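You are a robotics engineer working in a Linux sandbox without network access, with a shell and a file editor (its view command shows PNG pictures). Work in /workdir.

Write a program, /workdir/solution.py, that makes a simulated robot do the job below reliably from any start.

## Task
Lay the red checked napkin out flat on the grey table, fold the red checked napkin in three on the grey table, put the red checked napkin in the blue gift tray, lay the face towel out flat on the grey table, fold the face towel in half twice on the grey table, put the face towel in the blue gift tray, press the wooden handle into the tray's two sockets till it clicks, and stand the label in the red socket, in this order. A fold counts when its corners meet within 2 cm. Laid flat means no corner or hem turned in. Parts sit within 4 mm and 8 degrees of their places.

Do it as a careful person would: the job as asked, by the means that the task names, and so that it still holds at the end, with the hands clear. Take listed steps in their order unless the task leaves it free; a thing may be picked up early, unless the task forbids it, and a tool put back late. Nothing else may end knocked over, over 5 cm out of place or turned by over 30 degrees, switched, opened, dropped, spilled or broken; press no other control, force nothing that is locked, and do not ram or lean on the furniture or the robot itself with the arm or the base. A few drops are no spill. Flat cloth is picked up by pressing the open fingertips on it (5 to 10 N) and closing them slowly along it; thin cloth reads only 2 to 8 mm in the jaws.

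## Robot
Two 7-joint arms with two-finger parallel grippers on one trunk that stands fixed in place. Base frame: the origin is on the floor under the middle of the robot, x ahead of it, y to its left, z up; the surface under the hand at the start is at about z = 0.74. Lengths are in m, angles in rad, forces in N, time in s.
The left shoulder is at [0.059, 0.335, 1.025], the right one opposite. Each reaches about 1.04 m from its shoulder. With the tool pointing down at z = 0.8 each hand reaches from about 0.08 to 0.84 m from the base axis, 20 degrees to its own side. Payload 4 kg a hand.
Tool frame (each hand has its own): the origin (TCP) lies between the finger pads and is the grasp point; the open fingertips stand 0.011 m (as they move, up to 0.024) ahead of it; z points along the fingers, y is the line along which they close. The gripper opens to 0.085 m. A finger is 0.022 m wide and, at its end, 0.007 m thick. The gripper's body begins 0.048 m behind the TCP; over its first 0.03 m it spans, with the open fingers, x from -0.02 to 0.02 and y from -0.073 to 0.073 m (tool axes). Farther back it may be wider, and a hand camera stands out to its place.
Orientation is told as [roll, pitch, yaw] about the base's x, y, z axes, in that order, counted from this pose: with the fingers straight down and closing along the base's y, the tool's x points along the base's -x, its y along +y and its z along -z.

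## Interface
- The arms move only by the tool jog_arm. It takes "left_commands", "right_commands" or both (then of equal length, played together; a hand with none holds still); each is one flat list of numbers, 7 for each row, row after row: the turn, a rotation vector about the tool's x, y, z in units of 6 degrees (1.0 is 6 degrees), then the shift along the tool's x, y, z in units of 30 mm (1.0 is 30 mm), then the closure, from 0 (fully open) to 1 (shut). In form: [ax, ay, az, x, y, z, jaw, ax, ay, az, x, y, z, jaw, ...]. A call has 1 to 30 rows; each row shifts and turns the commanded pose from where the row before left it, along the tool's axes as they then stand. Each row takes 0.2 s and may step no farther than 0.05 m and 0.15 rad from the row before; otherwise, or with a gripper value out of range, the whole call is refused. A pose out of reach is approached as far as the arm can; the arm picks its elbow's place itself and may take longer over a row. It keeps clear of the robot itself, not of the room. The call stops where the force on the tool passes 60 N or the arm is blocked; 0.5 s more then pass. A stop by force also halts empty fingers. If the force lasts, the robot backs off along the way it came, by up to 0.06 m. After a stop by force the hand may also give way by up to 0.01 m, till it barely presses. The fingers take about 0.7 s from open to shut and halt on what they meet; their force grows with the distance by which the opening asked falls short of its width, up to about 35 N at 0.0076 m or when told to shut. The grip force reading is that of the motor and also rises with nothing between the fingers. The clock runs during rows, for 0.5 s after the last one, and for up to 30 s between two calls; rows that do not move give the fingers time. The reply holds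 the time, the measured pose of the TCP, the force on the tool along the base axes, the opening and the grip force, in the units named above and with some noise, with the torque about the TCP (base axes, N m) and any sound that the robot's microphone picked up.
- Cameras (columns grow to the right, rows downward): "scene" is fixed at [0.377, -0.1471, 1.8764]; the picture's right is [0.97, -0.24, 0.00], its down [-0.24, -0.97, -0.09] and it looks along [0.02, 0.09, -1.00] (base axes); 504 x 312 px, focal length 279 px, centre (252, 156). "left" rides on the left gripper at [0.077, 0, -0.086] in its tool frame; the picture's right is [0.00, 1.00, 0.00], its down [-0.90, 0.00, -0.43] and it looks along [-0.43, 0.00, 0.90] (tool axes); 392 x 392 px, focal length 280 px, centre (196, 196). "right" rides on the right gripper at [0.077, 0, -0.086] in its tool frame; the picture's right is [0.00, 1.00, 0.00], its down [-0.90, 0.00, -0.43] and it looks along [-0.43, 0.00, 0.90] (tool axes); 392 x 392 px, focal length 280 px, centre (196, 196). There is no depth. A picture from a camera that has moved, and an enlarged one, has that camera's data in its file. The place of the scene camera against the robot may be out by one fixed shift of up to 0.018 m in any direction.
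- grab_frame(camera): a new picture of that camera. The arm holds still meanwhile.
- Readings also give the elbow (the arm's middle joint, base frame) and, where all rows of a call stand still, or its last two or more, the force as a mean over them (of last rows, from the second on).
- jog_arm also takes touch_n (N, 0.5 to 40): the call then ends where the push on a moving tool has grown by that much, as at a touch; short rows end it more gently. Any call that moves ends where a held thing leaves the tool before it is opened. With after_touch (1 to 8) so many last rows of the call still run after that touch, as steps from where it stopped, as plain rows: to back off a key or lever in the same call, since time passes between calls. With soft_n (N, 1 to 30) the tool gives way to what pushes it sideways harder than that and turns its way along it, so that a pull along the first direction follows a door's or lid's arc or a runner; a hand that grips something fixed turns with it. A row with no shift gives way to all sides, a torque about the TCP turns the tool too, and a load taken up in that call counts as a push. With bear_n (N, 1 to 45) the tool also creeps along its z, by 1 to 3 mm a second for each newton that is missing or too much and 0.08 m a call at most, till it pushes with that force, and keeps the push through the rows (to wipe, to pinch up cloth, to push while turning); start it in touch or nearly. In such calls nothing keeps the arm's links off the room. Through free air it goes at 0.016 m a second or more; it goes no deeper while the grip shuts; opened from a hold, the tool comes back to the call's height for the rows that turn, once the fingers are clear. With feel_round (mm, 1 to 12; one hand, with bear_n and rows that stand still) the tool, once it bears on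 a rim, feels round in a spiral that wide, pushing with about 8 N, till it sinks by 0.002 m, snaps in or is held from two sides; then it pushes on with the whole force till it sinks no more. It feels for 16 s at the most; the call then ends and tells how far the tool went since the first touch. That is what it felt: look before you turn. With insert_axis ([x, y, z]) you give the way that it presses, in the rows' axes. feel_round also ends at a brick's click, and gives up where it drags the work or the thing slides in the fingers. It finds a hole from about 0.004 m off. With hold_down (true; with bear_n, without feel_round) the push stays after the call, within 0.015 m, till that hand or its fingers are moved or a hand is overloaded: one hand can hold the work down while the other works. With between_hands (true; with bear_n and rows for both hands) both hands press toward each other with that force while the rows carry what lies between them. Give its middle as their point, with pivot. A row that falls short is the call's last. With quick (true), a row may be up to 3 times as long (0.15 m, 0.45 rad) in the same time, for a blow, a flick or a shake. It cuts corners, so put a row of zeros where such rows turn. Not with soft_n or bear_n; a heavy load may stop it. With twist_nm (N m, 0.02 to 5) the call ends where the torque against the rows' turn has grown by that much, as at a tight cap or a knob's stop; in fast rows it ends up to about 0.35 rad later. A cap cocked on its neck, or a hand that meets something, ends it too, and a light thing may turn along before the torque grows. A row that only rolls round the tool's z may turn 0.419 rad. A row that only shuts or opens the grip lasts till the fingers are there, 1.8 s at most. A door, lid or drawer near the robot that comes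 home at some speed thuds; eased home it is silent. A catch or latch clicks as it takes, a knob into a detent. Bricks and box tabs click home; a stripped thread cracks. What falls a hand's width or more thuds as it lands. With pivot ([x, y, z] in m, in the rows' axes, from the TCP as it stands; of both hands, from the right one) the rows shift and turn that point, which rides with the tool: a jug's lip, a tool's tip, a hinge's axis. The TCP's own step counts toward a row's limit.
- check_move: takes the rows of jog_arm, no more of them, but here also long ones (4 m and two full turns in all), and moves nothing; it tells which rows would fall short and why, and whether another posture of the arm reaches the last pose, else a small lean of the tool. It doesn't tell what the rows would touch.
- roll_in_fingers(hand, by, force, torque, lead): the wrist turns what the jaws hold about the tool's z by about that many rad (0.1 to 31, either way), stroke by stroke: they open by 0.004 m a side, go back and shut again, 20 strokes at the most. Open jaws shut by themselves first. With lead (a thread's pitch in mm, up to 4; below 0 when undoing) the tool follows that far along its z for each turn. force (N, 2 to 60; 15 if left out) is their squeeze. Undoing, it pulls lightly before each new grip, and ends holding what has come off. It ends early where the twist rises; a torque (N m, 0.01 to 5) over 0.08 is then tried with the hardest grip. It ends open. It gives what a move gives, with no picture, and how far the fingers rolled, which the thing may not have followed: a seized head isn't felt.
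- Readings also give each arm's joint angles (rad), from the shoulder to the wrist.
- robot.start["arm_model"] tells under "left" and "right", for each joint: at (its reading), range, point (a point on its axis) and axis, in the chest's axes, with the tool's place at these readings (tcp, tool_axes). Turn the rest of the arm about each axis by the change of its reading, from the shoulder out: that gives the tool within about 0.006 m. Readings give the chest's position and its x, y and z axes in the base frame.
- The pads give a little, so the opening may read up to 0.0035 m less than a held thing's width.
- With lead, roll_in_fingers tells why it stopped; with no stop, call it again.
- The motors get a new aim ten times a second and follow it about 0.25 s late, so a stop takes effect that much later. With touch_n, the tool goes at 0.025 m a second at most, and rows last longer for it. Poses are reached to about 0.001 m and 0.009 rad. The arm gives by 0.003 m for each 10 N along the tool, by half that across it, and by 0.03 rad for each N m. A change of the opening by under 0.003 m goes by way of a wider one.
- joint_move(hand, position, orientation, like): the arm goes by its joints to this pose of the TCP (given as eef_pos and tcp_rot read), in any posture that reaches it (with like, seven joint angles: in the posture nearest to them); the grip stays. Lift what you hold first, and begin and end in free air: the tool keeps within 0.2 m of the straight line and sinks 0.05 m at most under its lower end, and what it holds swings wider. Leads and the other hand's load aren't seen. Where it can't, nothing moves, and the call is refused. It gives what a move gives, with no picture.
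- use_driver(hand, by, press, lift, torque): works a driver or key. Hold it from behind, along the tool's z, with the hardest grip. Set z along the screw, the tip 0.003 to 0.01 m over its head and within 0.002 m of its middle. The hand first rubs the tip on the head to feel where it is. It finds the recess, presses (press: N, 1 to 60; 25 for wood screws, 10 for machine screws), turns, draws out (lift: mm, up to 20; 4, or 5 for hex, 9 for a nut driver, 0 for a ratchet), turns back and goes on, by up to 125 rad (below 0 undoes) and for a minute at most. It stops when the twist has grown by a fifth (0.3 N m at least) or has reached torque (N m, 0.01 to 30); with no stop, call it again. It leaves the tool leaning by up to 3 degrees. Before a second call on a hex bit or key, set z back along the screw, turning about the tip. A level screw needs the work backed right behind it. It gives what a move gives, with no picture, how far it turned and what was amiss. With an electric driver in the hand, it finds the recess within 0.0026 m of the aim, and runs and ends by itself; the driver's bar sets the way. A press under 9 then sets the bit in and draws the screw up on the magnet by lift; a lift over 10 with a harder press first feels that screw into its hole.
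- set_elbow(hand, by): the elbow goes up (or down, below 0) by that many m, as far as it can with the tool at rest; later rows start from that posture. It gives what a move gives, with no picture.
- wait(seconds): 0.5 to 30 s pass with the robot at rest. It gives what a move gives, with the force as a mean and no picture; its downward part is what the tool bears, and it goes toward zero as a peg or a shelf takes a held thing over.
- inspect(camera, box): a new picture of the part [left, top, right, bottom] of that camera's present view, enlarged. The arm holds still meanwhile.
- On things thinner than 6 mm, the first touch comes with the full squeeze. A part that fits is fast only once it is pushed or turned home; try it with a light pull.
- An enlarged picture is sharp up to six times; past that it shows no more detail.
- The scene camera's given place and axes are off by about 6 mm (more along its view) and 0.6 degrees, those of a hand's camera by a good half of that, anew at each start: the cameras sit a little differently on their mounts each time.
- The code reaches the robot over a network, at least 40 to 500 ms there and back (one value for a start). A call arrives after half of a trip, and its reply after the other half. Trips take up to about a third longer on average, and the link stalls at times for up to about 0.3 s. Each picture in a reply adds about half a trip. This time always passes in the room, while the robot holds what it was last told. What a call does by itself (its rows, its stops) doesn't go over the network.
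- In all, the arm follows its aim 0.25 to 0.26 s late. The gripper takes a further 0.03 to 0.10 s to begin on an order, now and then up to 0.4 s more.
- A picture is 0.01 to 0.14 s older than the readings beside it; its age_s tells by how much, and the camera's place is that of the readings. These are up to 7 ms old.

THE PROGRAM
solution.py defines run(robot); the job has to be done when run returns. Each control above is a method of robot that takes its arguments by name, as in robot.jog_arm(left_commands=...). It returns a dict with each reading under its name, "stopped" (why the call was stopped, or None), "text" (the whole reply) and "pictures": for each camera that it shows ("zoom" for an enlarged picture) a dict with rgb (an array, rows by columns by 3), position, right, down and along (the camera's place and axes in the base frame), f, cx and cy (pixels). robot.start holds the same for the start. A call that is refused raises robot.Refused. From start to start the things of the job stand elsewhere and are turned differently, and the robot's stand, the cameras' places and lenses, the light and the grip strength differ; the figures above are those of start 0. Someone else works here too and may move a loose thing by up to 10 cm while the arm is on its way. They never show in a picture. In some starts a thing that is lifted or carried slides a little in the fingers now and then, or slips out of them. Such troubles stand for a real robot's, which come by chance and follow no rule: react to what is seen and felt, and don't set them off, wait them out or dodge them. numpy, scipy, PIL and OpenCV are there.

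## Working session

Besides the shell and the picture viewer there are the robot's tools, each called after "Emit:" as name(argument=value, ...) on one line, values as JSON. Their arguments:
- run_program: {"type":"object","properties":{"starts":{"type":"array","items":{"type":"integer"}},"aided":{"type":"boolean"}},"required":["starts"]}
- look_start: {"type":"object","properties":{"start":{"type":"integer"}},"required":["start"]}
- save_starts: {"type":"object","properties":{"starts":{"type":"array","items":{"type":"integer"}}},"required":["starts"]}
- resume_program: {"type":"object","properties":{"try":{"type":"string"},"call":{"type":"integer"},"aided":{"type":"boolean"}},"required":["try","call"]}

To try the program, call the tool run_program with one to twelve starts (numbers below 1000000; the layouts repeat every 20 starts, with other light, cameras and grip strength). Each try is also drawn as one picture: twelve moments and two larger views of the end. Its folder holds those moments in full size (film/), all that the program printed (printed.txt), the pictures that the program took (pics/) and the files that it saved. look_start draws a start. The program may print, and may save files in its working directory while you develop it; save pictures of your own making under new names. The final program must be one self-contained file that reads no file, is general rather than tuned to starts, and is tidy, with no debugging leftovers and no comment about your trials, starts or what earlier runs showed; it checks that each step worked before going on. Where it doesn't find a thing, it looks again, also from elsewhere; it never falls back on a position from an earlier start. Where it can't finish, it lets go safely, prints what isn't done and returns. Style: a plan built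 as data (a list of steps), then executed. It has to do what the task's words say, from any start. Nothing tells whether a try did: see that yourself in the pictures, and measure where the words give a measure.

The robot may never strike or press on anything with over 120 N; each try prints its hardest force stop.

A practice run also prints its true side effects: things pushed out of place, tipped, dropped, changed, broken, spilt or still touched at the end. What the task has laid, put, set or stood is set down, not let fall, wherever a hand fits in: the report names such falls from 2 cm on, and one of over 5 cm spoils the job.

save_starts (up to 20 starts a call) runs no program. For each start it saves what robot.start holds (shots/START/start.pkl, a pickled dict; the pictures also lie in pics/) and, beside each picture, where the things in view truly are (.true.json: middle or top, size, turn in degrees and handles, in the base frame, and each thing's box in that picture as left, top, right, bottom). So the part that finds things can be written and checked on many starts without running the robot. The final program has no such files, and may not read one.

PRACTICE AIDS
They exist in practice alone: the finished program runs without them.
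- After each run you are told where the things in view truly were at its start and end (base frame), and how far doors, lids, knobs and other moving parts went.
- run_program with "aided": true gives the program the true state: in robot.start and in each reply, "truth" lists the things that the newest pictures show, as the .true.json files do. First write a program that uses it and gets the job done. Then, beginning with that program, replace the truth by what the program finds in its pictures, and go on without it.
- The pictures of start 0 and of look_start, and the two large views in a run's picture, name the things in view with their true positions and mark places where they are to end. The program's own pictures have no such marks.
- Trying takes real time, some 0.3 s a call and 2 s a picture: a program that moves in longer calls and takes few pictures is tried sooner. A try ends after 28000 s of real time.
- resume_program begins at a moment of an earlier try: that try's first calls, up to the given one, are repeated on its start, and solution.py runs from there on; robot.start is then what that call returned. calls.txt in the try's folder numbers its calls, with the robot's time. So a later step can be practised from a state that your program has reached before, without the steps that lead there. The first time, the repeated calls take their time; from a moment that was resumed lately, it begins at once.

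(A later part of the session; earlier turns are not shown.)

```bash
cd /workdir; cat src/20_view.py src/25_calibrate.py src/30_outline.py
```

```text
# -------------------------------------------------------------------- vision

TABLE_Z = 0.74
TABLE_X, TABLE_Y = (0.28, 0.93), (-0.74, 0.54)
CELL = 0.001                                  # m for each cell of a map


class View:
    """A picture with its camera, and each pixel's colour told against the table's grey."""

    def __init__(self, picture):
        self.rgb = np.asarray(picture["rgb"], np.float32)
        self.eye = np.array(picture["position"], float)
        self.axes = Rotation.from_matrix(np.column_stack([picture[k] for k in ("right", "down", "along")])).as_matrix()
        self.f = picture["f"]
        self.centre = np.array([picture["cx"], picture["cy"]]) - 0.5
        self.free = np.ones(self.rgb.shape[:2], np.uint8)

    def remounted(self, error):
        view = copy.copy(self)
        view.eye = self.eye + self.axes @ error[:3]
        view.axes = self.axes @ Rotation.from_rotvec(error[3:]).as_matrix()
        return view

    def blank_fingers(self, tool, opening):
        """Marks the pixels that the camera's own gripper covers."""
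        for side in (1, -1):
            points = [(x, side * y, z) for x, z, ys in ((0.013, tip_reach(opening) + 0.001, (-0.002, 0.010)),
                                                        (-0.013, tip_reach(opening) + 0.001, (-0.002, 0.010)),
                                                        (0.016, -0.035, (-0.006, 0.035)), (0.022, -0.07, (-0.06, 0.05)),
                                                        (-0.022, -0.07, (-0.06, 0.05)))
                      for y in opening / 2 + np.array(ys)]
            pixels = self.project(tool[:3] + np.array(points) @ axes_of(tool).T)
            cv2.fillConvexPoly(self.free, cv2.convexHull(np.clip(pixels, -5000, 5000).astype(np.int32)), 0)

    def project(self, points):
        local = (np.asarray(points, float) - self.eye) @ self.axes
        return self.centre + self.f * local[..., :2] / np.maximum(local[..., 2:], 1e-6)

    def ray(self, pixels):
        flat = (np.asarray(pixels, float) - self.centre) / self.f
        return np.concatenate([flat, np.ones(flat.shape[:-1] + (1,))], -1) @ self.axes.T

    def on_level(self, pixels, z):
        ray = self.ray(pixels)
        return (self.eye + ray * (z - self.eye[2]) / ray[..., 2:])[..., :2]


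class Map:
    """A view laid out on a level plane: rows run along the base's x, columns along its y."""

    def __init__(self, view, z, xs=TABLE_X, ys=TABLE_Y):
        self.view, self.z = view, z
        self.origin = np.array([xs[0], ys[0]])
        x, y = np.meshgrid(np.arange(xs[0], xs[1], CELL), np.arange(ys[0], ys[1], CELL), indexing="ij")
        pixels = view.project(np.stack([x, y, np.full_like(x, z)], -1)).astype(np.float32)
        self.seen = cv2.remap(view.free, pixels[..., 0], pixels[..., 1], cv2.INTER_NEAREST) > 0
        self.rgb = cv2.remap(view.rgb, pixels[..., 0], pixels[..., 1], cv2.INTER_LINEAR, borderMode=cv2.BORDER_REPLICATE)
        logs = np.log(cv2.GaussianBlur(self.rgb, (0, 0), 0.8) + 4)
        tones = np.stack([logs[..., 0] - logs[..., 1], logs[..., 1] - logs[..., 2], logs[..., 1]], -1)
        on_table = self.seen & (x > TABLE_X[0]) & (x < TABLE_X[1]) & (y > TABLE_Y[0]) & (y < TABLE_Y[1])
        grey = commonest(tones[on_table & (logs[..., 1] > 4.2) & (np.abs(tones[..., :2]).max(-1) < 0.25)])
        self.red, self.yellow, self.light = np.moveaxis(tones - grey, -1, 0)

    def place(self, cells):
        return self.origin + CELL * np.asarray(cells, float)

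    def cell(self, xy):
        return (np.asarray(xy, float) - self.origin) / CELL


def commonest(tones):
    """The most frequent colour among these, with its median brightness."""
    tones = tones[::7]
    if len(tones) < 20:
        return np.array([0.0, 0.0, 5.0])
    middle = np.median(tones, axis=0)
    for reach in (0.08, 0.05, 0.03, 0.03):
        near = np.linalg.norm(tones[:, :2] - middle[:2], axis=1) < reach
        if near.any():
            middle = np.median(tones[near], axis=0)
    return middle


# -------------------------------------------------------- camera calibration

def landmarks(view):
    large = cv2.resize(view.rgb, None, fx=2, fy=2, interpolation=cv2.INTER_CUBIC).clip(0, 255).astype(np.uint8)
    mask = cv2.resize(cv2.erode(view.free, np.ones((13, 13), np.uint8)), large.shape[1::-1], interpolation=cv2.INTER_NEAREST)
    finder = cv2.SIFT_create(900, contrastThreshold=0.02, edgeThreshold=5, enable_precise_upscale=True)
    keys, marks = finder.detectAndCompute(cv2.cvtColor(large, cv2.COLOR_RGB2GRAY), mask)
    if len(keys) < 2:
        return np.zeros((0, 2)), np.zeros((0, 128), np.float32)
    return (np.array([k.pt for k in keys]) - 0.5) / 2, marks


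def triangulated(eyes, rays, weights):
    """For each bundle of rays, the point nearest to them all, and how far each ray passes it by."""
    rays = rays / np.linalg.norm(rays, axis=-1, keepdims=True)
    across = np.eye(3) - rays[..., :, None] * rays[..., None, :]
    weighted = across * weights[..., None, None]
    points = np.linalg.solve(weighted.sum(-3) + 1e-9 * np.eye(3), (weighted @ eyes[..., None]).sum(-3))
    return points[..., 0], (across @ (points[..., None, :, :] - eyes[..., None]))[..., 0]


def tracks_through(views, found, slack):
    """Pixels of the landmarks that show in three views or more, NaN where a view lacks them."""
    tracks = []
    for a, (pixels_a, marks_a) in enumerate(found):
        track = np.full((len(pixels_a), len(views), 2), np.nan)
        track[:, a] = pixels_a
        for b, (pixels_b, marks_b) in enumerate(found):
            if a == b or not len(pixels_a) or not len(pixels_b):
                continue
            rays = views[a].ray(pixels_a)
            low, high = (views[b].project(views[a].eye + rays * (z - views[a].eye[2]) / rays[:, 2:])[:, None]
                         for z in (TABLE_Z, TABLE_Z + 0.07))
            share = np.clip(((pixels_b - low) * (high - low)).sum(-1) / (((high - low) ** 2).sum(-1) + 1e-9), 0, 1)
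            unlike = np.sqrt(np.abs((marks_a ** 2).sum(1)[:, None] + (marks_b ** 2).sum(1) - 2 * marks_a @ marks_b.T))
            unlike[np.linalg.norm(pixels_b - low - share[..., None] * (high - low), axis=-1) > slack] = 1e4
            best = unlike.argmin(1)
            rivals = np.where(np.linalg.norm(pixels_b - pixels_b[best, None], axis=-1) > 2, unlike, 1e4).min(1)
            sure = unlike.min(1) < np.minimum(240, 0.75 * rivals)
            track[sure, b] = pixels_b[best[sure]]
        tracks.append(track[np.isfinite(track[..., 0]).sum(1) >= 3])
    return np.concatenate(tracks)


def mount_error(views):
    """How a hand's camera sits on its mount (shift, then turn, in its own axes), or None if the views don't tell."""
    found = [landmarks(v) for v in views]
    error = np.zeros(6)
    for slack, scales in ((18, (0.006, 0.003, 0.0015, 0.0008)), (2.5, (0.0008, 0.0005, 0.0004, 0.0004))):
        tracks = tracks_through([v.remounted(error) for v in views], found, slack)
        if len(tracks) < 40:
            return None
        seen = np.isfinite(tracks[..., 0]) * 1.0
        weights = seen

        def misses(error):
            moved = [v.remounted(error) for v in views]
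            rays = np.stack([v.ray(np.nan_to_num(tracks[:, k])) for k, v in enumerate(moved)], 1)
            return triangulated(np.array([v.eye for v in moved]), rays, weights)[1]

        for scale in np.repeat(scales, 2):
            weights = seen / (1 + (misses(error) ** 2).sum(-1) / scale ** 2) ** 2
            error = optimize.least_squares(lambda e: np.r_[(misses(e) * np.sqrt(weights)[..., None]).ravel(), 0.1 * e],
                                           error, x_scale=0.003, max_nfev=3).x
    log('calib', len(tracks), ((weights > 0.3).sum(1) >= 3).sum(), error * 1000)
    return error if ((weights > 0.3).sum(1) >= 3).sum() >= 30 else None


# ------------------------------------------------------------ cloth outlines

Bite = namedtuple("Bite", "at inward")        # a point of the rim, and the way into the cloth
FLAT_WITHIN = 0.0085                          # how far the rim of a flat cloth may stray from a square


def grown(mask, radius):
    return cv2.distanceTransform((~mask).astype(np.uint8), cv2.DIST_L2, 5) * CELL <= radius


def closed(mask, radius):
    return ~grown(~grown(mask, radius), radius)


def opened(mask, radius):
    return grown(~grown(~mask, radius), radius)


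def largest(mask, weight=None):
    """The connected patch that holds the most of `weight`."""
    count, labels = cv2.connectedComponents(mask.astype(np.uint8))
    sums = np.bincount(labels[mask if weight is None else mask & weight], minlength=max(count, 2))
    return labels == 1 + np.argmax(sums[1:])


def mat_colours(m):
    green = (m.red < -0.07) & (m.yellow > 0.04)
    blue = (m.red < -0.12) & (m.yellow < -0.15)
    return opened(green & m.seen, 0.002), opened(blue & m.seen, 0.002)


def brighter_than_table(m, away):
    """How much lighter each cell is than the bare table round about it; `away` are the cells that may be table."""
    bare = (away & m.seen & (np.abs(m.red) < 0.04) & (np.abs(m.yellow) < 0.04)).astype(np.float32)
    return m.light - cv2.blur(m.light * bare, (61, 61)) / (cv2.blur(bare, (61, 61)) + 1e-4)


def napkin_mask(m):
    red = opened(m.seen & (m.red > 0.16) & (m.yellow < np.minimum(0.26, m.red * 0.8)) & (m.yellow > -0.1) & (m.light > -1.6), 0.0015)
    body = largest(closed(red, 0.009))
    green, blue = mat_colours(m)
    bright = np.clip(brighter_than_table(m, ~grown(body, 0.008)), 0, 0.3)
    cream = (m.red + m.yellow + 0.4 * bright > 0.105) & (m.yellow < m.red + 0.4 * bright - 0.01) & (m.yellow < 0.26)
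    cream &= grown(body, 0.017) & ~grown(green | blue, 0.012) & m.seen & (m.yellow > 0)
    cloth = ndimage.binary_fill_holes(largest(opened(closed(body | cream, 0.002), 0.002), body))
    return largest(cloth & grown(opened(cloth, 0.0055) | body, 0.002), body)


def towel_mask(m):
    yellow = m.seen & (m.yellow > 0.42) & (m.red > -0.02) & (m.light > -1.6)
    body = largest(opened(yellow & (m.red < 0.38 * m.yellow), 0.009))
    return ndimage.binary_fill_holes(largest(opened(grown(body, 0.006) & yellow, 0.0015), body))


class Corner:
    """A point of an outline, with the straight stretches that leave it."""

    def __init__(self, ring, index):
        self.ways, self.runs = [], []
        middles = []
        for step in (1, -1):
            side = np.roll(ring, -index, axis=0)[::step] if step > 0 else np.roll(ring[::-1], index + 1, axis=0)
            run = straight_run(side[:len(ring) // 2])
            near = side[4:max(min(run, 40), 14)]
            way = np.linalg.svd(near - near.mean(0))[2][0]
            self.ways.append(way * np.sign(way @ (near[-1] - side[0])))
            self.runs.append(side[:run + 1].copy())
            middles.append(near.mean(0))
        self.angle = float(np.arccos(np.clip(self.ways[0] @ self.ways[1], -1, 1)))
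        self.inward = unit(left_of(self.ways[0]) - left_of(self.ways[1]) + self.ways[0] + self.ways[1])
        self.at = ring[index]
        along = np.linalg.lstsq(np.column_stack([self.ways[0], -self.ways[1]]), middles[1] - middles[0], rcond=None)[0]
        crossing = middles[0] + along[0] * self.ways[0]
        self.blunt = float(np.linalg.norm(crossing - self.at))
        if self.blunt < 0.006:
            self.at = crossing
        self.lengths = [float(np.linalg.norm(run[-1] - self.at)) for run in self.runs]
        self.squareness = float(np.exp(-((self.angle - QUARTER) / 0.33) ** 2 - (self.blunt / 0.009) ** 2)
                                * min(1.0, min(self.lengths) / 0.04))


def straight_run(points):
    """How many of these points follow the first one in a nearly straight line."""
    best = 10
    for end in range(12, len(points), 2):
        chord = points[end] - points[0]
        off = np.abs((points[:end] - points[0]) @ left_of(unit(chord))).max()
        if off < 0.003 + 0.028 * np.linalg.norm(chord):
            best = end
        elif off > 0.016:
            break
    reach = (points[:best + 1] - points[0]) @ unit(points[max(best - 12, 6)] - points[0])
    bends = np.diff(reach[::3]) < 0.0018
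    late = np.flatnonzero(bends[-5:])
    return best if not len(late) or best < 20 else 3 * (len(bends) - 5 + late[0])


class Outline:
    """The rim of a cloth seen from above: a ring of points one millimetre apart, running anticlockwise."""

    def __init__(self, m, mask):
        self.map, self.mask = m, mask
        self.area = mask.sum() * CELL ** 2
        contour = max(cv2.findContours(mask.astype(np.uint8), cv2.RETR_EXTERNAL, cv2.CHAIN_APPROX_NONE)[0], key=len)
        ring = ndimage.gaussian_filter1d(m.place(contour[:, 0, ::-1]), 1.2, axis=0, mode="wrap")
        if np.sum(ring[:, 0] * np.roll(ring[:, 1], -1) - ring[:, 1] * np.roll(ring[:, 0], -1)) < 0:
            ring = ring[::-1]
        loop = np.vstack([ring, ring[:1]])
        arc = np.r_[0, np.cumsum(np.linalg.norm(np.diff(loop, axis=0), axis=1))]
        self.ring = np.column_stack([np.interp(np.arange(0, arc[-1], 0.001), arc, c) for c in loop.T])
        self.middle = m.place(np.argwhere(mask).mean(0))
        self.whole = not (grown(mask, 0.004) & ~m.seen).any() and not (mask[[0, -1]].any() or mask[:, [0, -1]].any())
        turn = (self.turning(9) + self.turning(20)) / 2
        peaks = np.flatnonzero((turn == ndimage.maximum_filter1d(turn, 31, mode="wrap")) & (turn > 0.6))
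        self.corners = [Corner(self.ring, i) for i in peaks]

    def along_checks(self, start, way, length, inward):
        """From 0 to 1: how well the check pattern beside this stretch of the rim runs along with it."""
        along, across = np.meshgrid(np.arange(0.004, length - 0.003, 0.001), np.arange(0.003, 0.024, 0.001))
        cells = self.map.cell(start + along[..., None] * way + across[..., None] * inward)
        red = ndimage.gaussian_filter(ndimage.map_coordinates(self.map.red, np.moveaxis(cells, -1, 0), order=1), 0.5)
        slope = np.gradient(red, axis=1) + 1j * np.gradient(red, axis=0)
        fit = (np.abs(slope) ** 2 * np.cos(4 * np.angle(slope))).sum() / ((np.abs(slope) ** 2).sum() + 1e-9)
        return float(np.clip((fit - 0.08) / 0.25, 0.05, 1))

    def turning(self, span):
        back, on = self.ring - np.roll(self.ring, span, axis=0), np.roll(self.ring, -span, axis=0) - self.ring
        return np.arctan2(back[:, 0] * on[:, 1] - back[:, 1] * on[:, 0], (back * on).sum(1))

    def edges(self):
        """The four sides of the rectangle that fits the outline best, anticlockwise."""
        box = cv2.boxPoints(cv2.minAreaRect((self.ring * 1000).astype(np.float32))).astype(float) / 1000
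        if left_of(box[1] - box[0]) @ (box[2] - box[1]) < 0:
            box = box[::-1]
        lines = []
        for a, b in zip(box, np.roll(box, -1, axis=0)):
            way, length = unit(b - a), np.linalg.norm(b - a)
            along = np.linspace(0.12, 0.88, 40) * length
            beside = np.abs((self.ring - a) @ way - along[:, None]) < 0.0015
            depth = np.where(beside, (self.ring - a) @ left_of(way), 0.3).min(1)
            slope, offset = 0.0, np.median(depth)
            for reach in (0.012, 0.006, 0.003):
                fits = np.abs(depth - offset - slope * along) < reach
                if fits.sum() > 12:
                    slope = np.clip(np.polyfit(along[fits], depth[fits], 1)[0], -0.3, 0.3)
                    offset = np.mean(depth[fits] - slope * along[fits])
            lines.append((a + offset * left_of(way), unit(way + slope * left_of(way))))
        corners = [p + u * np.linalg.solve(np.column_stack([u, -v]), q - p)[0] for (p, u), (q, v) in zip(lines, lines[-1:] + lines)]
        return [Edge(a, b, self.ring) for a, b in zip(corners, corners[1:] + corners)]

    def edge(self, outward):
        return min(self.edges(), key=lambda e: e.inward @ outward)

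    def covers(self, points):
        return ndimage.map_coordinates(self.mask, self.map.cell(points).T, order=0).all()

    def tucks(self):
        """Where a corner or a stretch of hem is turned in: the place where it should lie, and the nearest point of the rim."""
        edges = self.edges()
        places = [e.ends[0] for e in edges] + [e.worst for e in edges if np.linalg.norm(e.worst - e.middle) < 0.35 * e.length]
        pairs = [(p, self.ring[np.linalg.norm(self.ring - p, axis=1).argmin()]) for p in places]
        return [(a, b) for a, b in pairs if FLAT_WITHIN <= np.linalg.norm(b - a) < 0.05 and (b - a) @ (self.middle - a) > 0]


class Edge:
    """A side of a cloth that lies as a rectangle; `fault` tells how far the rim strays from it."""

    def __init__(self, a, b, ring):
        self.ends, self.middle = (a, b), (a + b) / 2
        self.length, self.way = float(np.linalg.norm(b - a)), unit(b - a)
        self.inward = left_of(self.way)
        points = np.linspace(a, b, 60)
        misses = np.linalg.norm(points[:, None] - ring, axis=-1).min(1)
        self.fault, self.worst = float(misses.max()), points[misses.argmax()]

    def bites(self, insets):
        first, last = np.broadcast_to(insets, 2)
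        return [Bite(self.ends[0] + self.way * first, self.inward), Bite(self.ends[1] - self.way * last, self.inward)]
```

```bash
cd /workdir; cat src/40_room.py src/45_worker.py src/50_cloth.py
```

```text
# ------------------------------------------------------- things on the table

class Block:
    """An upright box on the table; its length runs along `angle`."""

    def __init__(self, middle, angle, length, width, top):
        self.middle, self.angle = np.array(middle[:2], float), angle
        self.length, self.width, self.top = length, width, top

    def local(self, xy):
        return (np.asarray(xy) - self.middle) @ np.array([heading(self.angle), heading(self.angle + QUARTER)]).T

    def at(self, along, across=0.0):
        return self.middle + along * heading(self.angle) + across * heading(self.angle + QUARTER)

    def distance(self, points):
        beyond = np.c_[np.abs(self.local(points[:, :2])) - [self.length / 2, self.width / 2], points[:, 2] - self.top]
        return np.linalg.norm(np.maximum(beyond, 0), axis=1)


def hand_spheres(p, opening):
    """Balls (middle, radius) that together cover the gripper, its camera and the wrist."""
    balls = [(0, 0, z, 0.046) for z in (-0.11, -0.15, -0.19, -0.23, -0.27)] + [(0.085, 0, -0.1, 0.03), (0.05, 0, -0.11, 0.025)]
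    for side in (1, -1):
        balls += [(0, side * (opening / 2 + 0.002), 0.008, 0.012), (0, side * (opening / 2 + 0.008), -0.015, 0.015),
                  (0, side * (opening / 2 + 0.014), -0.04, 0.02), (0, side * 0.045, -0.068, 0.028)]
    balls = np.array(balls)
    return p[:3] + balls[:, :3] @ axes_of(p).T, balls[:, 3]


def clearance(p, opening, blocks):
    middles, radii = hand_spheres(p, opening)
    return min([(block.distance(middles) - radii).min() for block in blocks], default=1.0)


def hands_apart(p, q, opening):
    (middles_p, radii), (middles_q, _) = hand_spheres(p, opening), hand_spheres(q, opening)
    radii[:5] += 0.009
    return (np.linalg.norm(middles_p[:, None] - middles_q, axis=-1) - radii[:, None] - radii).min()


# ------------------------------------------------------------ hands and eyes

CARRY_Z = 0.96
CAMERA_AXES = np.array([[0, 1, 0], [-0.903, 0, -0.43], [-0.43, 0, 0.903]]).T


def fingertips_at(xy, z, yaw, pitch=0.0, roll=0.0, opening=0.0):
    """The tool pose that puts the middle between the fingertips over this point, and their lowest edge at z."""
    p = pose(xy, z, yaw, pitch, roll)
    axes = axes_of(p)
    p[:3] -= axes[:, 2] * tip_reach(opening)
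    p[2] += 0.006 * abs(axes[2, 0]) + (opening / 2 + 0.005) * abs(axes[2, 1])
    return p


def tips_of(p, opening=0.0):
    return p[:3] + axes_of(p)[:, 2] * tip_reach(opening)


def camera_over(xy, z, yaw=0.0, pitch=0.0, roll=0.0):
    """The tool pose at this height whose camera has this spot of the table in the clear middle of its picture."""
    p = pose(xy, z, yaw, pitch, roll)
    eye, ray = axes_of(p) @ [0.077, 0, -0.086], axes_of(p) @ [-0.24, 0, 0.97]
    return shifted(p, *-(eye + ray * (TABLE_Z - z - eye[2]) / ray[2])[:2])


def camera_at(eye, target, yaw):
    """The tool pose with this yaw that puts the camera here and the target in the clear middle of its picture."""
    way = unit(np.asarray(target) - eye)
    ahead, aside = way[:2] @ heading(yaw), way[:2] @ heading(yaw + QUARTER)
    roll = np.arcsin(aside / 0.97)
    p = pose(eye, eye[2], yaw, np.arctan2(0.24, 0.97 * np.cos(roll)) - np.arctan2(ahead, -way[2]), roll)
    return shifted(p, *-(axes_of(p) @ [0.077, 0, -0.086]))


def other(hand):
    return HANDS[1 - HANDS.index(hand)]


class Worker:
    """The robot with its calibrated cameras, and what it knows of the things that stand on the table."""

    def __init__(self, robot):
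        self.arms = Arms(robot)
        self.robot = robot
        self.mount = {h: np.zeros(6) for h in HANDS}
        self.blocks = {}

    def picture(self, hand, box=None):
        arms = self.arms
        if box is None:
            picture = arms.note(self.robot.grab_frame(camera=hand))["pictures"][hand]
        else:
            picture = arms.note(self.robot.inspect(camera=hand, box=[int(v) for v in box]))["pictures"]["zoom"]
        view = View(picture).remounted(self.mount[hand])
        view.blank_fingers(arms.measured(hand), arms.opening(hand))
        keep_view(view, arms.reading)
        return view

    def close_up(self, hand, points, border=0.012):
        """An enlarged picture of these points, from where the hand stands."""
        tool = self.arms.measured(hand)
        local = ((np.atleast_2d(points) - tool[:3]) @ axes_of(tool) - [0.077, 0, -0.086]) @ CAMERA_AXES
        pixels = 196 + 280 * local[:, :2] / local[:, 2:]
        half = np.clip(np.ptp(pixels, axis=0).max() / 2 + 280 * border / local[:, 2].min() + 8, 33, 196)
        middle = np.clip((pixels.min(0) + pixels.max(0)) / 2, half, 392 - half)
        return self.picture(hand, [*(middle - half), *(middle + half)])

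    def reaching(self, hand, xy, z, yaw, pitch=0.0):
        """The pose that puts the fingertips here, leaned no more than reach asks for."""
        p = fingertips_at(xy, z, yaw, pitch)
        for _ in range(3):
            p = fingertips_at(xy, z, *self.arms.reach[hand].leaned(p)[3:])
        return p

    def parked(self, hand):
        return pose((0.42, 0.40), 1.08, 0.8, 0.1) if hand == "left" else pose((0.42, -0.45), 1.08, -0.8, 0.1)

    def go(self, paths, gaps=None):
        """Moves these hands through their way points, one after the other if need be, while an idle hand makes room."""
        arms, paths = self.arms, {h: np.atleast_2d(p) for h, p in paths.items()}
        count = len(next(iter(paths.values())))
        arms.move({h: paths.get(h, [self.parked(h)] * count) for h in HANDS}, gaps)
        for step in range(count):
            for hand in HANDS[::-1]:
                if hand in paths and not arms.arrived(hand, paths[hand][-1]):
                    arms.move({hand: paths[hand][step]}, gaps)
        return all(arms.arrived(h, p[-1]) for h, p in paths.items())

    def relax(self):
        """With empty hands in free air, takes an arm out of a twisted posture."""
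        for hand in HANDS:
            if self.arms.is_contorted(hand):
                self.arms.move({h: shifted(p, dz=max(0.0, 1.03 - p[2])) for h, p in self.arms.aim.items()})
                self.arms.straighten(hand, self.parked(hand))

    def calibrate(self, hand):
        side, views = SIDE[hand], []
        middle = np.array([0.46, 0.13 + 0.06 * side])
        for dx, dy, z, yaw, pitch in ((0, -0.12, 1.05, 0.1, 0), (0, 0.1, 1.03, 0.1, 0), (0, 0, 0.96, 0.1, -0.3), (0.1, 0, 1.0, 1.57, 0.5),
                                      (-0.08, 0, 1.0, 1.57, 0.5), (0, 0, 0.96, 3.14, 0.6), (0, 0.1, 1.03, 3.14, 0), (0, -0.12, 1.05, 3.14, 0)):
            self.go({hand: camera_over(middle + [dx, dy], z, yaw * side, pitch)})
            self.robot.wait(seconds=0.5)
            views.append(self.picture(hand))
        error = mount_error(views)
        if error is not None:
            self.mount[hand] += error


# ------------------------------------------------------------ cloth handling

Pinch = namedtuple("Pinch", "gap margin force tilt")      # margin: from the rim to the outer finger's pad
Cloth = namedtuple("Cloth", "name side thickness pinch mask checked limp")
Grip = namedtuple("Grip", "poses bites pinch")

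NAPKIN = Cloth("red checked napkin", 0.263, 0.002, Pinch(0.032, 0.007, 7, 0), napkin_mask, True, True)
TOWEL = Cloth("face towel", 0.277, 0.004, Pinch(0.03, 0.009, 7, 0), towel_mask, False, False)
PRESS = Pinch(0.012, 0.012, 4, 0)
AHEAD, LEFT = np.array([1.0, 0.0]), np.array([0.0, 1.0])
V = dict()


def lean_for(spacing):
    """How far two hands that stand this far apart lean outward, so that their cameras clear each other."""
    return float(np.clip(np.arccos(np.clip((spacing / 2 - 0.01) / 0.13, -1, 1)) - 0.725, 0.0, 0.62))


def side_by_side(middle, z, turn, spacing, twists=(0, 0)):
    """Poses for two hands that lean away from each other; their fingers close along `turn`."""
    poses = {}
    for hand, twist in zip(HANDS, twists):
        lean = lean_for(spacing)
        pitch, roll = np.arctan(np.tan(lean) * np.cos(twist)), np.arcsin(np.sin(lean) * np.sin(twist))
        poses[hand] = fingertips_at(middle + SIDE[hand] * spacing / 2 * heading(turn + QUARTER), z,
                                    turn + SIDE[hand] * QUARTER + twist, pitch, roll)
    return poses


def spot_of(bite, pinch):
    return bite.at + bite.inward * (pinch.gap / 2 + pinch.margin)


class ClothWork:
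    """Finding, pinching, lifting and laying one cloth."""

    def __init__(self, worker, cloth):
        self.worker, self.arms, self.cloth = worker, worker.arms, cloth
        self.lane = -0.125                    # y of the middle of the free stretch of table
        self.at = None
        self.base, self.layers = TABLE_Z, 1

    def top(self):
        return self.base + self.cloth.thickness * self.layers

    def outline_in(self, view, low, high):
        m = Map(view, self.top(), (max(low[0], 0.22), min(high[0], 0.86)), (low[1], high[1]))
        mask = self.cloth.mask(m)
        return Outline(m, mask) if mask.sum() * CELL ** 2 > 0.004 else None

    def sighted(self):
        """The cloth's outline, seen whole and enlarged from above the place where it is thought to lie, or None."""
        worker = self.worker
        for z in (1.1, 1.16, 1.2):
            hand = "left" if self.at[1] > 0.04 else "right"
            worker.go({hand: camera_over(self.at, z)}, {h: FULL_OPENING for h in HANDS})
            view = worker.picture(hand)
            outline = self.outline_in(view, self.at - 0.36, self.at + 0.36)
            if outline is None:
                return None
            self.at = np.clip(outline.middle, (0.34, -0.6), (0.76, 0.42))
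            if outline.whole:
                pixels = view.project(np.c_[outline.ring, np.full(len(outline.ring), outline.map.z)])
                low, high = pixels.min(0) - 22, pixels.max(0) + 22
                half = min((high - low).max() / 2, 196)
                middle = np.clip((low + high) / 2, half, 392 - half)
                view = worker.picture(hand, [*(middle - half), *(middle + half)])
                return self.outline_in(view, outline.ring.min(0) - 0.045, outline.ring.max(0) + 0.045) or outline
        return None

    def wipe_hands(self):
        """Draws each open hand low over the table, so that cloth that clings to it comes off."""
        for hand in HANDS:
            spots = [fingertips_at((x, self.lane + dy), TABLE_Z + z, SIDE[hand] * 1.2, pitch) for x, dy, z, pitch in
                     ((0.4, 0, 0.25, 0), (0.42, 0, 0.03, 0), (0.5, 0.06, 0.03, 0.4), (0.56, -0.06, 0.03, -0.4), (0.62, 0, 0.03, 0), (0.6, 0, 0.25, 0))]
            self.worker.go({hand: spots}, {hand: FULL_OPENING})

    def look(self):
        """Finds the cloth where it was left, or else anywhere on the table."""
        self.worker.relax()
        places = [self.at, (0.5, self.lane), (0.52, 0.22), (0.5, -0.42)]
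        for attempt, place in enumerate(places * 2):
            if attempt == len(places):
                self.wipe_hands()
            self.at = np.array(place)
            outline = self.sighted()
            if outline is not None:
                log('area', outline.area, 'len', np.array([e.length for e in outline.edges()]), 'fault', np.array([e.fault for e in outline.edges()]), 'mid', outline.middle, outline.whole)
                true_corners(self, outline)
                return outline
        raise StepFailed("the %s is nowhere to be seen" % self.cloth.name)

    # Choosing how the hands stand.

    def pinch_poses(self, hand, bite, yaw, pinch):
        """The poses with this yaw, upright ones first, in which the hand can pinch the rim here."""
        reach, spot = self.arms.reach[hand], spot_of(bite, pinch)
        if spot[0] - pinch.gap / 2 < TABLE_X[0] + 0.008:
            return []
        z = self.base if pinch.tilt > 0 else self.top()
        roll = pinch.tilt * np.sign(heading(yaw + QUARTER) @ bite.inward)
        poses = [fingertips_at(spot, z, yaw, pitch, roll, pinch.gap) for pitch in (0, 0.15, -0.15, 0.3, -0.3, 0.45, -0.45, 0.6, -0.6)]
        return [p for p in poses if reach.can_wind(p) and max(reach.shortfall(p), reach.shortfall(shifted(p, dz=0.05))) <= 0
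                and clearance(p, pinch.gap, self.worker.blocks.values()) > 0.004]

    def all_pinch_poses(self, hand, bite, pinch):
        yaws = [nearest_turn(bearing(bite.inward) + way * QUARTER, SIDE[hand] * 2.2) for way in (1, -1)]
        return [p for yaw in yaws for p in self.pinch_poses(hand, bite, yaw, pinch)]

    def one_hand_grip(self, bite, pinch, hands=HANDS):
        """The easiest hand and pose to pinch the rim here with fingers that close across it, or None."""
        options = [(3 * abs(p[4]) + 0.15 * abs(p[3]) - SIDE[h] * (p[1] + 0.1) * 3, Grip({h: p}, {h: bite}, pinch))
                   for h in hands if h == "left" or len(hands) == 1 or bite.at[1] < 0.05 for p in self.all_pinch_poses(h, bite, pinch)]
        return min(options, key=lambda o: o[0])[1] if options else None

    def steady_grip(self, bites, pinch, travel, turn=0.0):
        """The easiest poses for two hands to pinch the rim at these places, then go this far and turn this much, or None."""
        options = []
        for order in (bites, bites[::-1]):
            across = order[0].at - order[1].at
            if abs(nearest_turn(bearing(across) - QUARTER, 0)) > 1.95:
                continue
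            choices = [[p for p in self.all_pinch_poses(h, b, pinch) if self.arms.reach[h].can_wind(p + [*travel, 0, turn, 0, 0])]
                       for h, b in zip(HANDS, order)]
            for p, q in itertools.product(*choices):
                short = sum(max(0, self.arms.reach[h].shortfall(shifted(r, *travel, 0.03))) for h, r in zip(HANDS, (p, q)))
                cost = abs(p[4]) + abs(q[4]) + 0.12 * (abs(p[3]) + abs(q[3])) + 8 * short + 0.2 * unit(across)[0]
                options.append((cost, Grip(dict(left=p, right=q), dict(zip(HANDS, order)), pinch)))
        return next((g for _, g in sorted(options, key=lambda o: o[0]) if hands_apart(*g.poses.values(), pinch.gap) > 0.015), None)

    def lifting_grip(self, bites, pinch):
        """The easiest poses for two hands to pinch the rim at these places and bring it side by side, or None."""
        options = []
        for order, way in itertools.product((bites, bites[::-1]), (1, -1)):
            turn = nearest_turn(bearing(spot_of(order[0], pinch) - spot_of(order[1], pinch)) - QUARTER, 0)
            askew = [nearest_turn(bearing(-way * b.inward) - turn, 0) for b in order]
            if abs(turn) > 1.95 or np.abs(askew).sum() > 3.3:
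                continue
            choices = [self.pinch_poses(h, b, turn + SIDE[h] * QUARTER + a, pinch) for h, b, a in zip(HANDS, order, askew)]
            for p, q in sorted(itertools.product(*choices), key=lambda pq: pq[0][4] ** 2 + pq[1][4] ** 2):
                if hands_apart(p, q, pinch.gap) > 0.015:
                    cost = abs(p[4]) + abs(q[4]) + 0.3 * abs(turn) + np.abs(askew).sum()
                    options.append((cost, Grip(dict(left=p, right=q), dict(zip(HANDS, order)), pinch)))
                    break
        return min(options, key=lambda o: o[0])[1] if options else None

    # Taking hold and letting go.

    def holding(self, hand):
        return self.arms.gap[hand] < 0.001 and self.arms.opening(hand) > 0.0006

    def holders(self):
        return [h for h in HANDS if self.holding(h)]

    def press_on(self, poses, pinch):
        """Sets the open fingertips down from just above and presses them on the cloth."""
        self.arms.move({h: shifted(p, dz=-0.002) for h, p in poses.items()}, speed=0.02, touch_n=4)
        self.arms.hold({h: pinch.gap for h in poses}, 3, bear_n=pinch.force)
        state(self.arms, 'touch', list(poses))

    def come_over(self, grip):
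        return self.worker.go({h: [shifted(p, dz=max(CARRY_Z - p[2], 0.1)), shifted(p, dz=0.012)] for h, p in grip.poses.items()},
                              {h: grip.pinch.gap for h in grip.poses})

    @staticmethod
    def inner_side(grip, hand):
        return np.sign(heading(grip.poses[hand][3] + QUARTER) @ grip.bites[hand].inward)

    def work_fingers(self, grip, hands, gap, rows=4, **options):
        """Opens or shuts the fingers while the inner ones stand still."""
        arms, tracks, gaps = self.arms, {}, {}
        for hand in hands:
            inward = self.inner_side(grip, hand) * heading(arms.aim[hand][3] + QUARTER)
            gaps[hand] = np.linspace(arms.gap[hand], gap, rows + 1)[1:]
            tracks[hand] = [shifted(arms.aim[hand], *(inward * (arms.gap[hand] - g) / 2)) for g in gaps[hand]]
        arms.play(tracks, gaps, **options)

    def take(self, grip, tries=3, thickness=0.0006):
        """Pinches the cloth and tells whether every hand holds this much of it."""
        arms, pinch, poses = self.arms, grip.pinch, grip.poses
        if not self.come_over(grip):
            return False
        for attempt in range(tries):
            log('pinch', tuple(pinch), attempt)
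            self.press_on(poses, pinch)
            self.work_fingers(grip, poses, 0, bear_n=pinch.force)
            state(arms, 'shut', list(poses))
            arms.move({h: shifted(arms.aim[h], *(grip.bites[h].inward * 0.003), 0.012) for h in poses}, speed=0.04)
            state(arms, 'lifted', list(poses))
            poses = {h: shifted(p, *(grip.bites[h].inward * 0.004 * (pinch.margin < 0.02))) for h, p in poses.items() if arms.opening(h) < thickness}
            if not poses or attempt == tries - 1:
                break
            partly = [h for h in poses if self.holding(h)]
            if partly:
                arms.move({h: shifted(arms.aim[h], *(grip.bites[h].inward * -0.003), -0.011) for h in partly}, speed=0.04)
                self.press_open(grip, partly)
            pinch = pinch._replace(gap=pinch.gap + 0.004, force=pinch.force + 2)
            poses = {h: p + [0, 0, 0, 0, 0, 0.06 * self.inner_side(grip, h)] for h, p in poses.items()}
            arms.move({h: shifted(p, dz=0.012) for h, p in poses.items()}, {h: pinch.gap for h in poses})
        return not poses

    def let_go(self, hands):
        """Opens the fingers, rises and opens them fully, so that nothing clings to them."""
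        arms = self.arms
        arms.hold({h: max(0.04, arms.gap[h]) for h in hands})
        arms.move({h: shifted(arms.aim[h], dz=max(0.0, 0.93 - arms.aim[h][2])) for h in hands})
        arms.hold({h: FULL_OPENING for h in hands})

    def press_open(self, grip, hands):
        """Undoes the pinch: the fingertips press on the cloth again and spread it."""
        self.arms.hold({h: 0 for h in hands}, 3, bear_n=3)
        self.work_fingers(grip, hands, grip.pinch.gap, bear_n=3)
        self.arms.move({h: shifted(self.arms.aim[h], dz=0.02) for h in hands})
```

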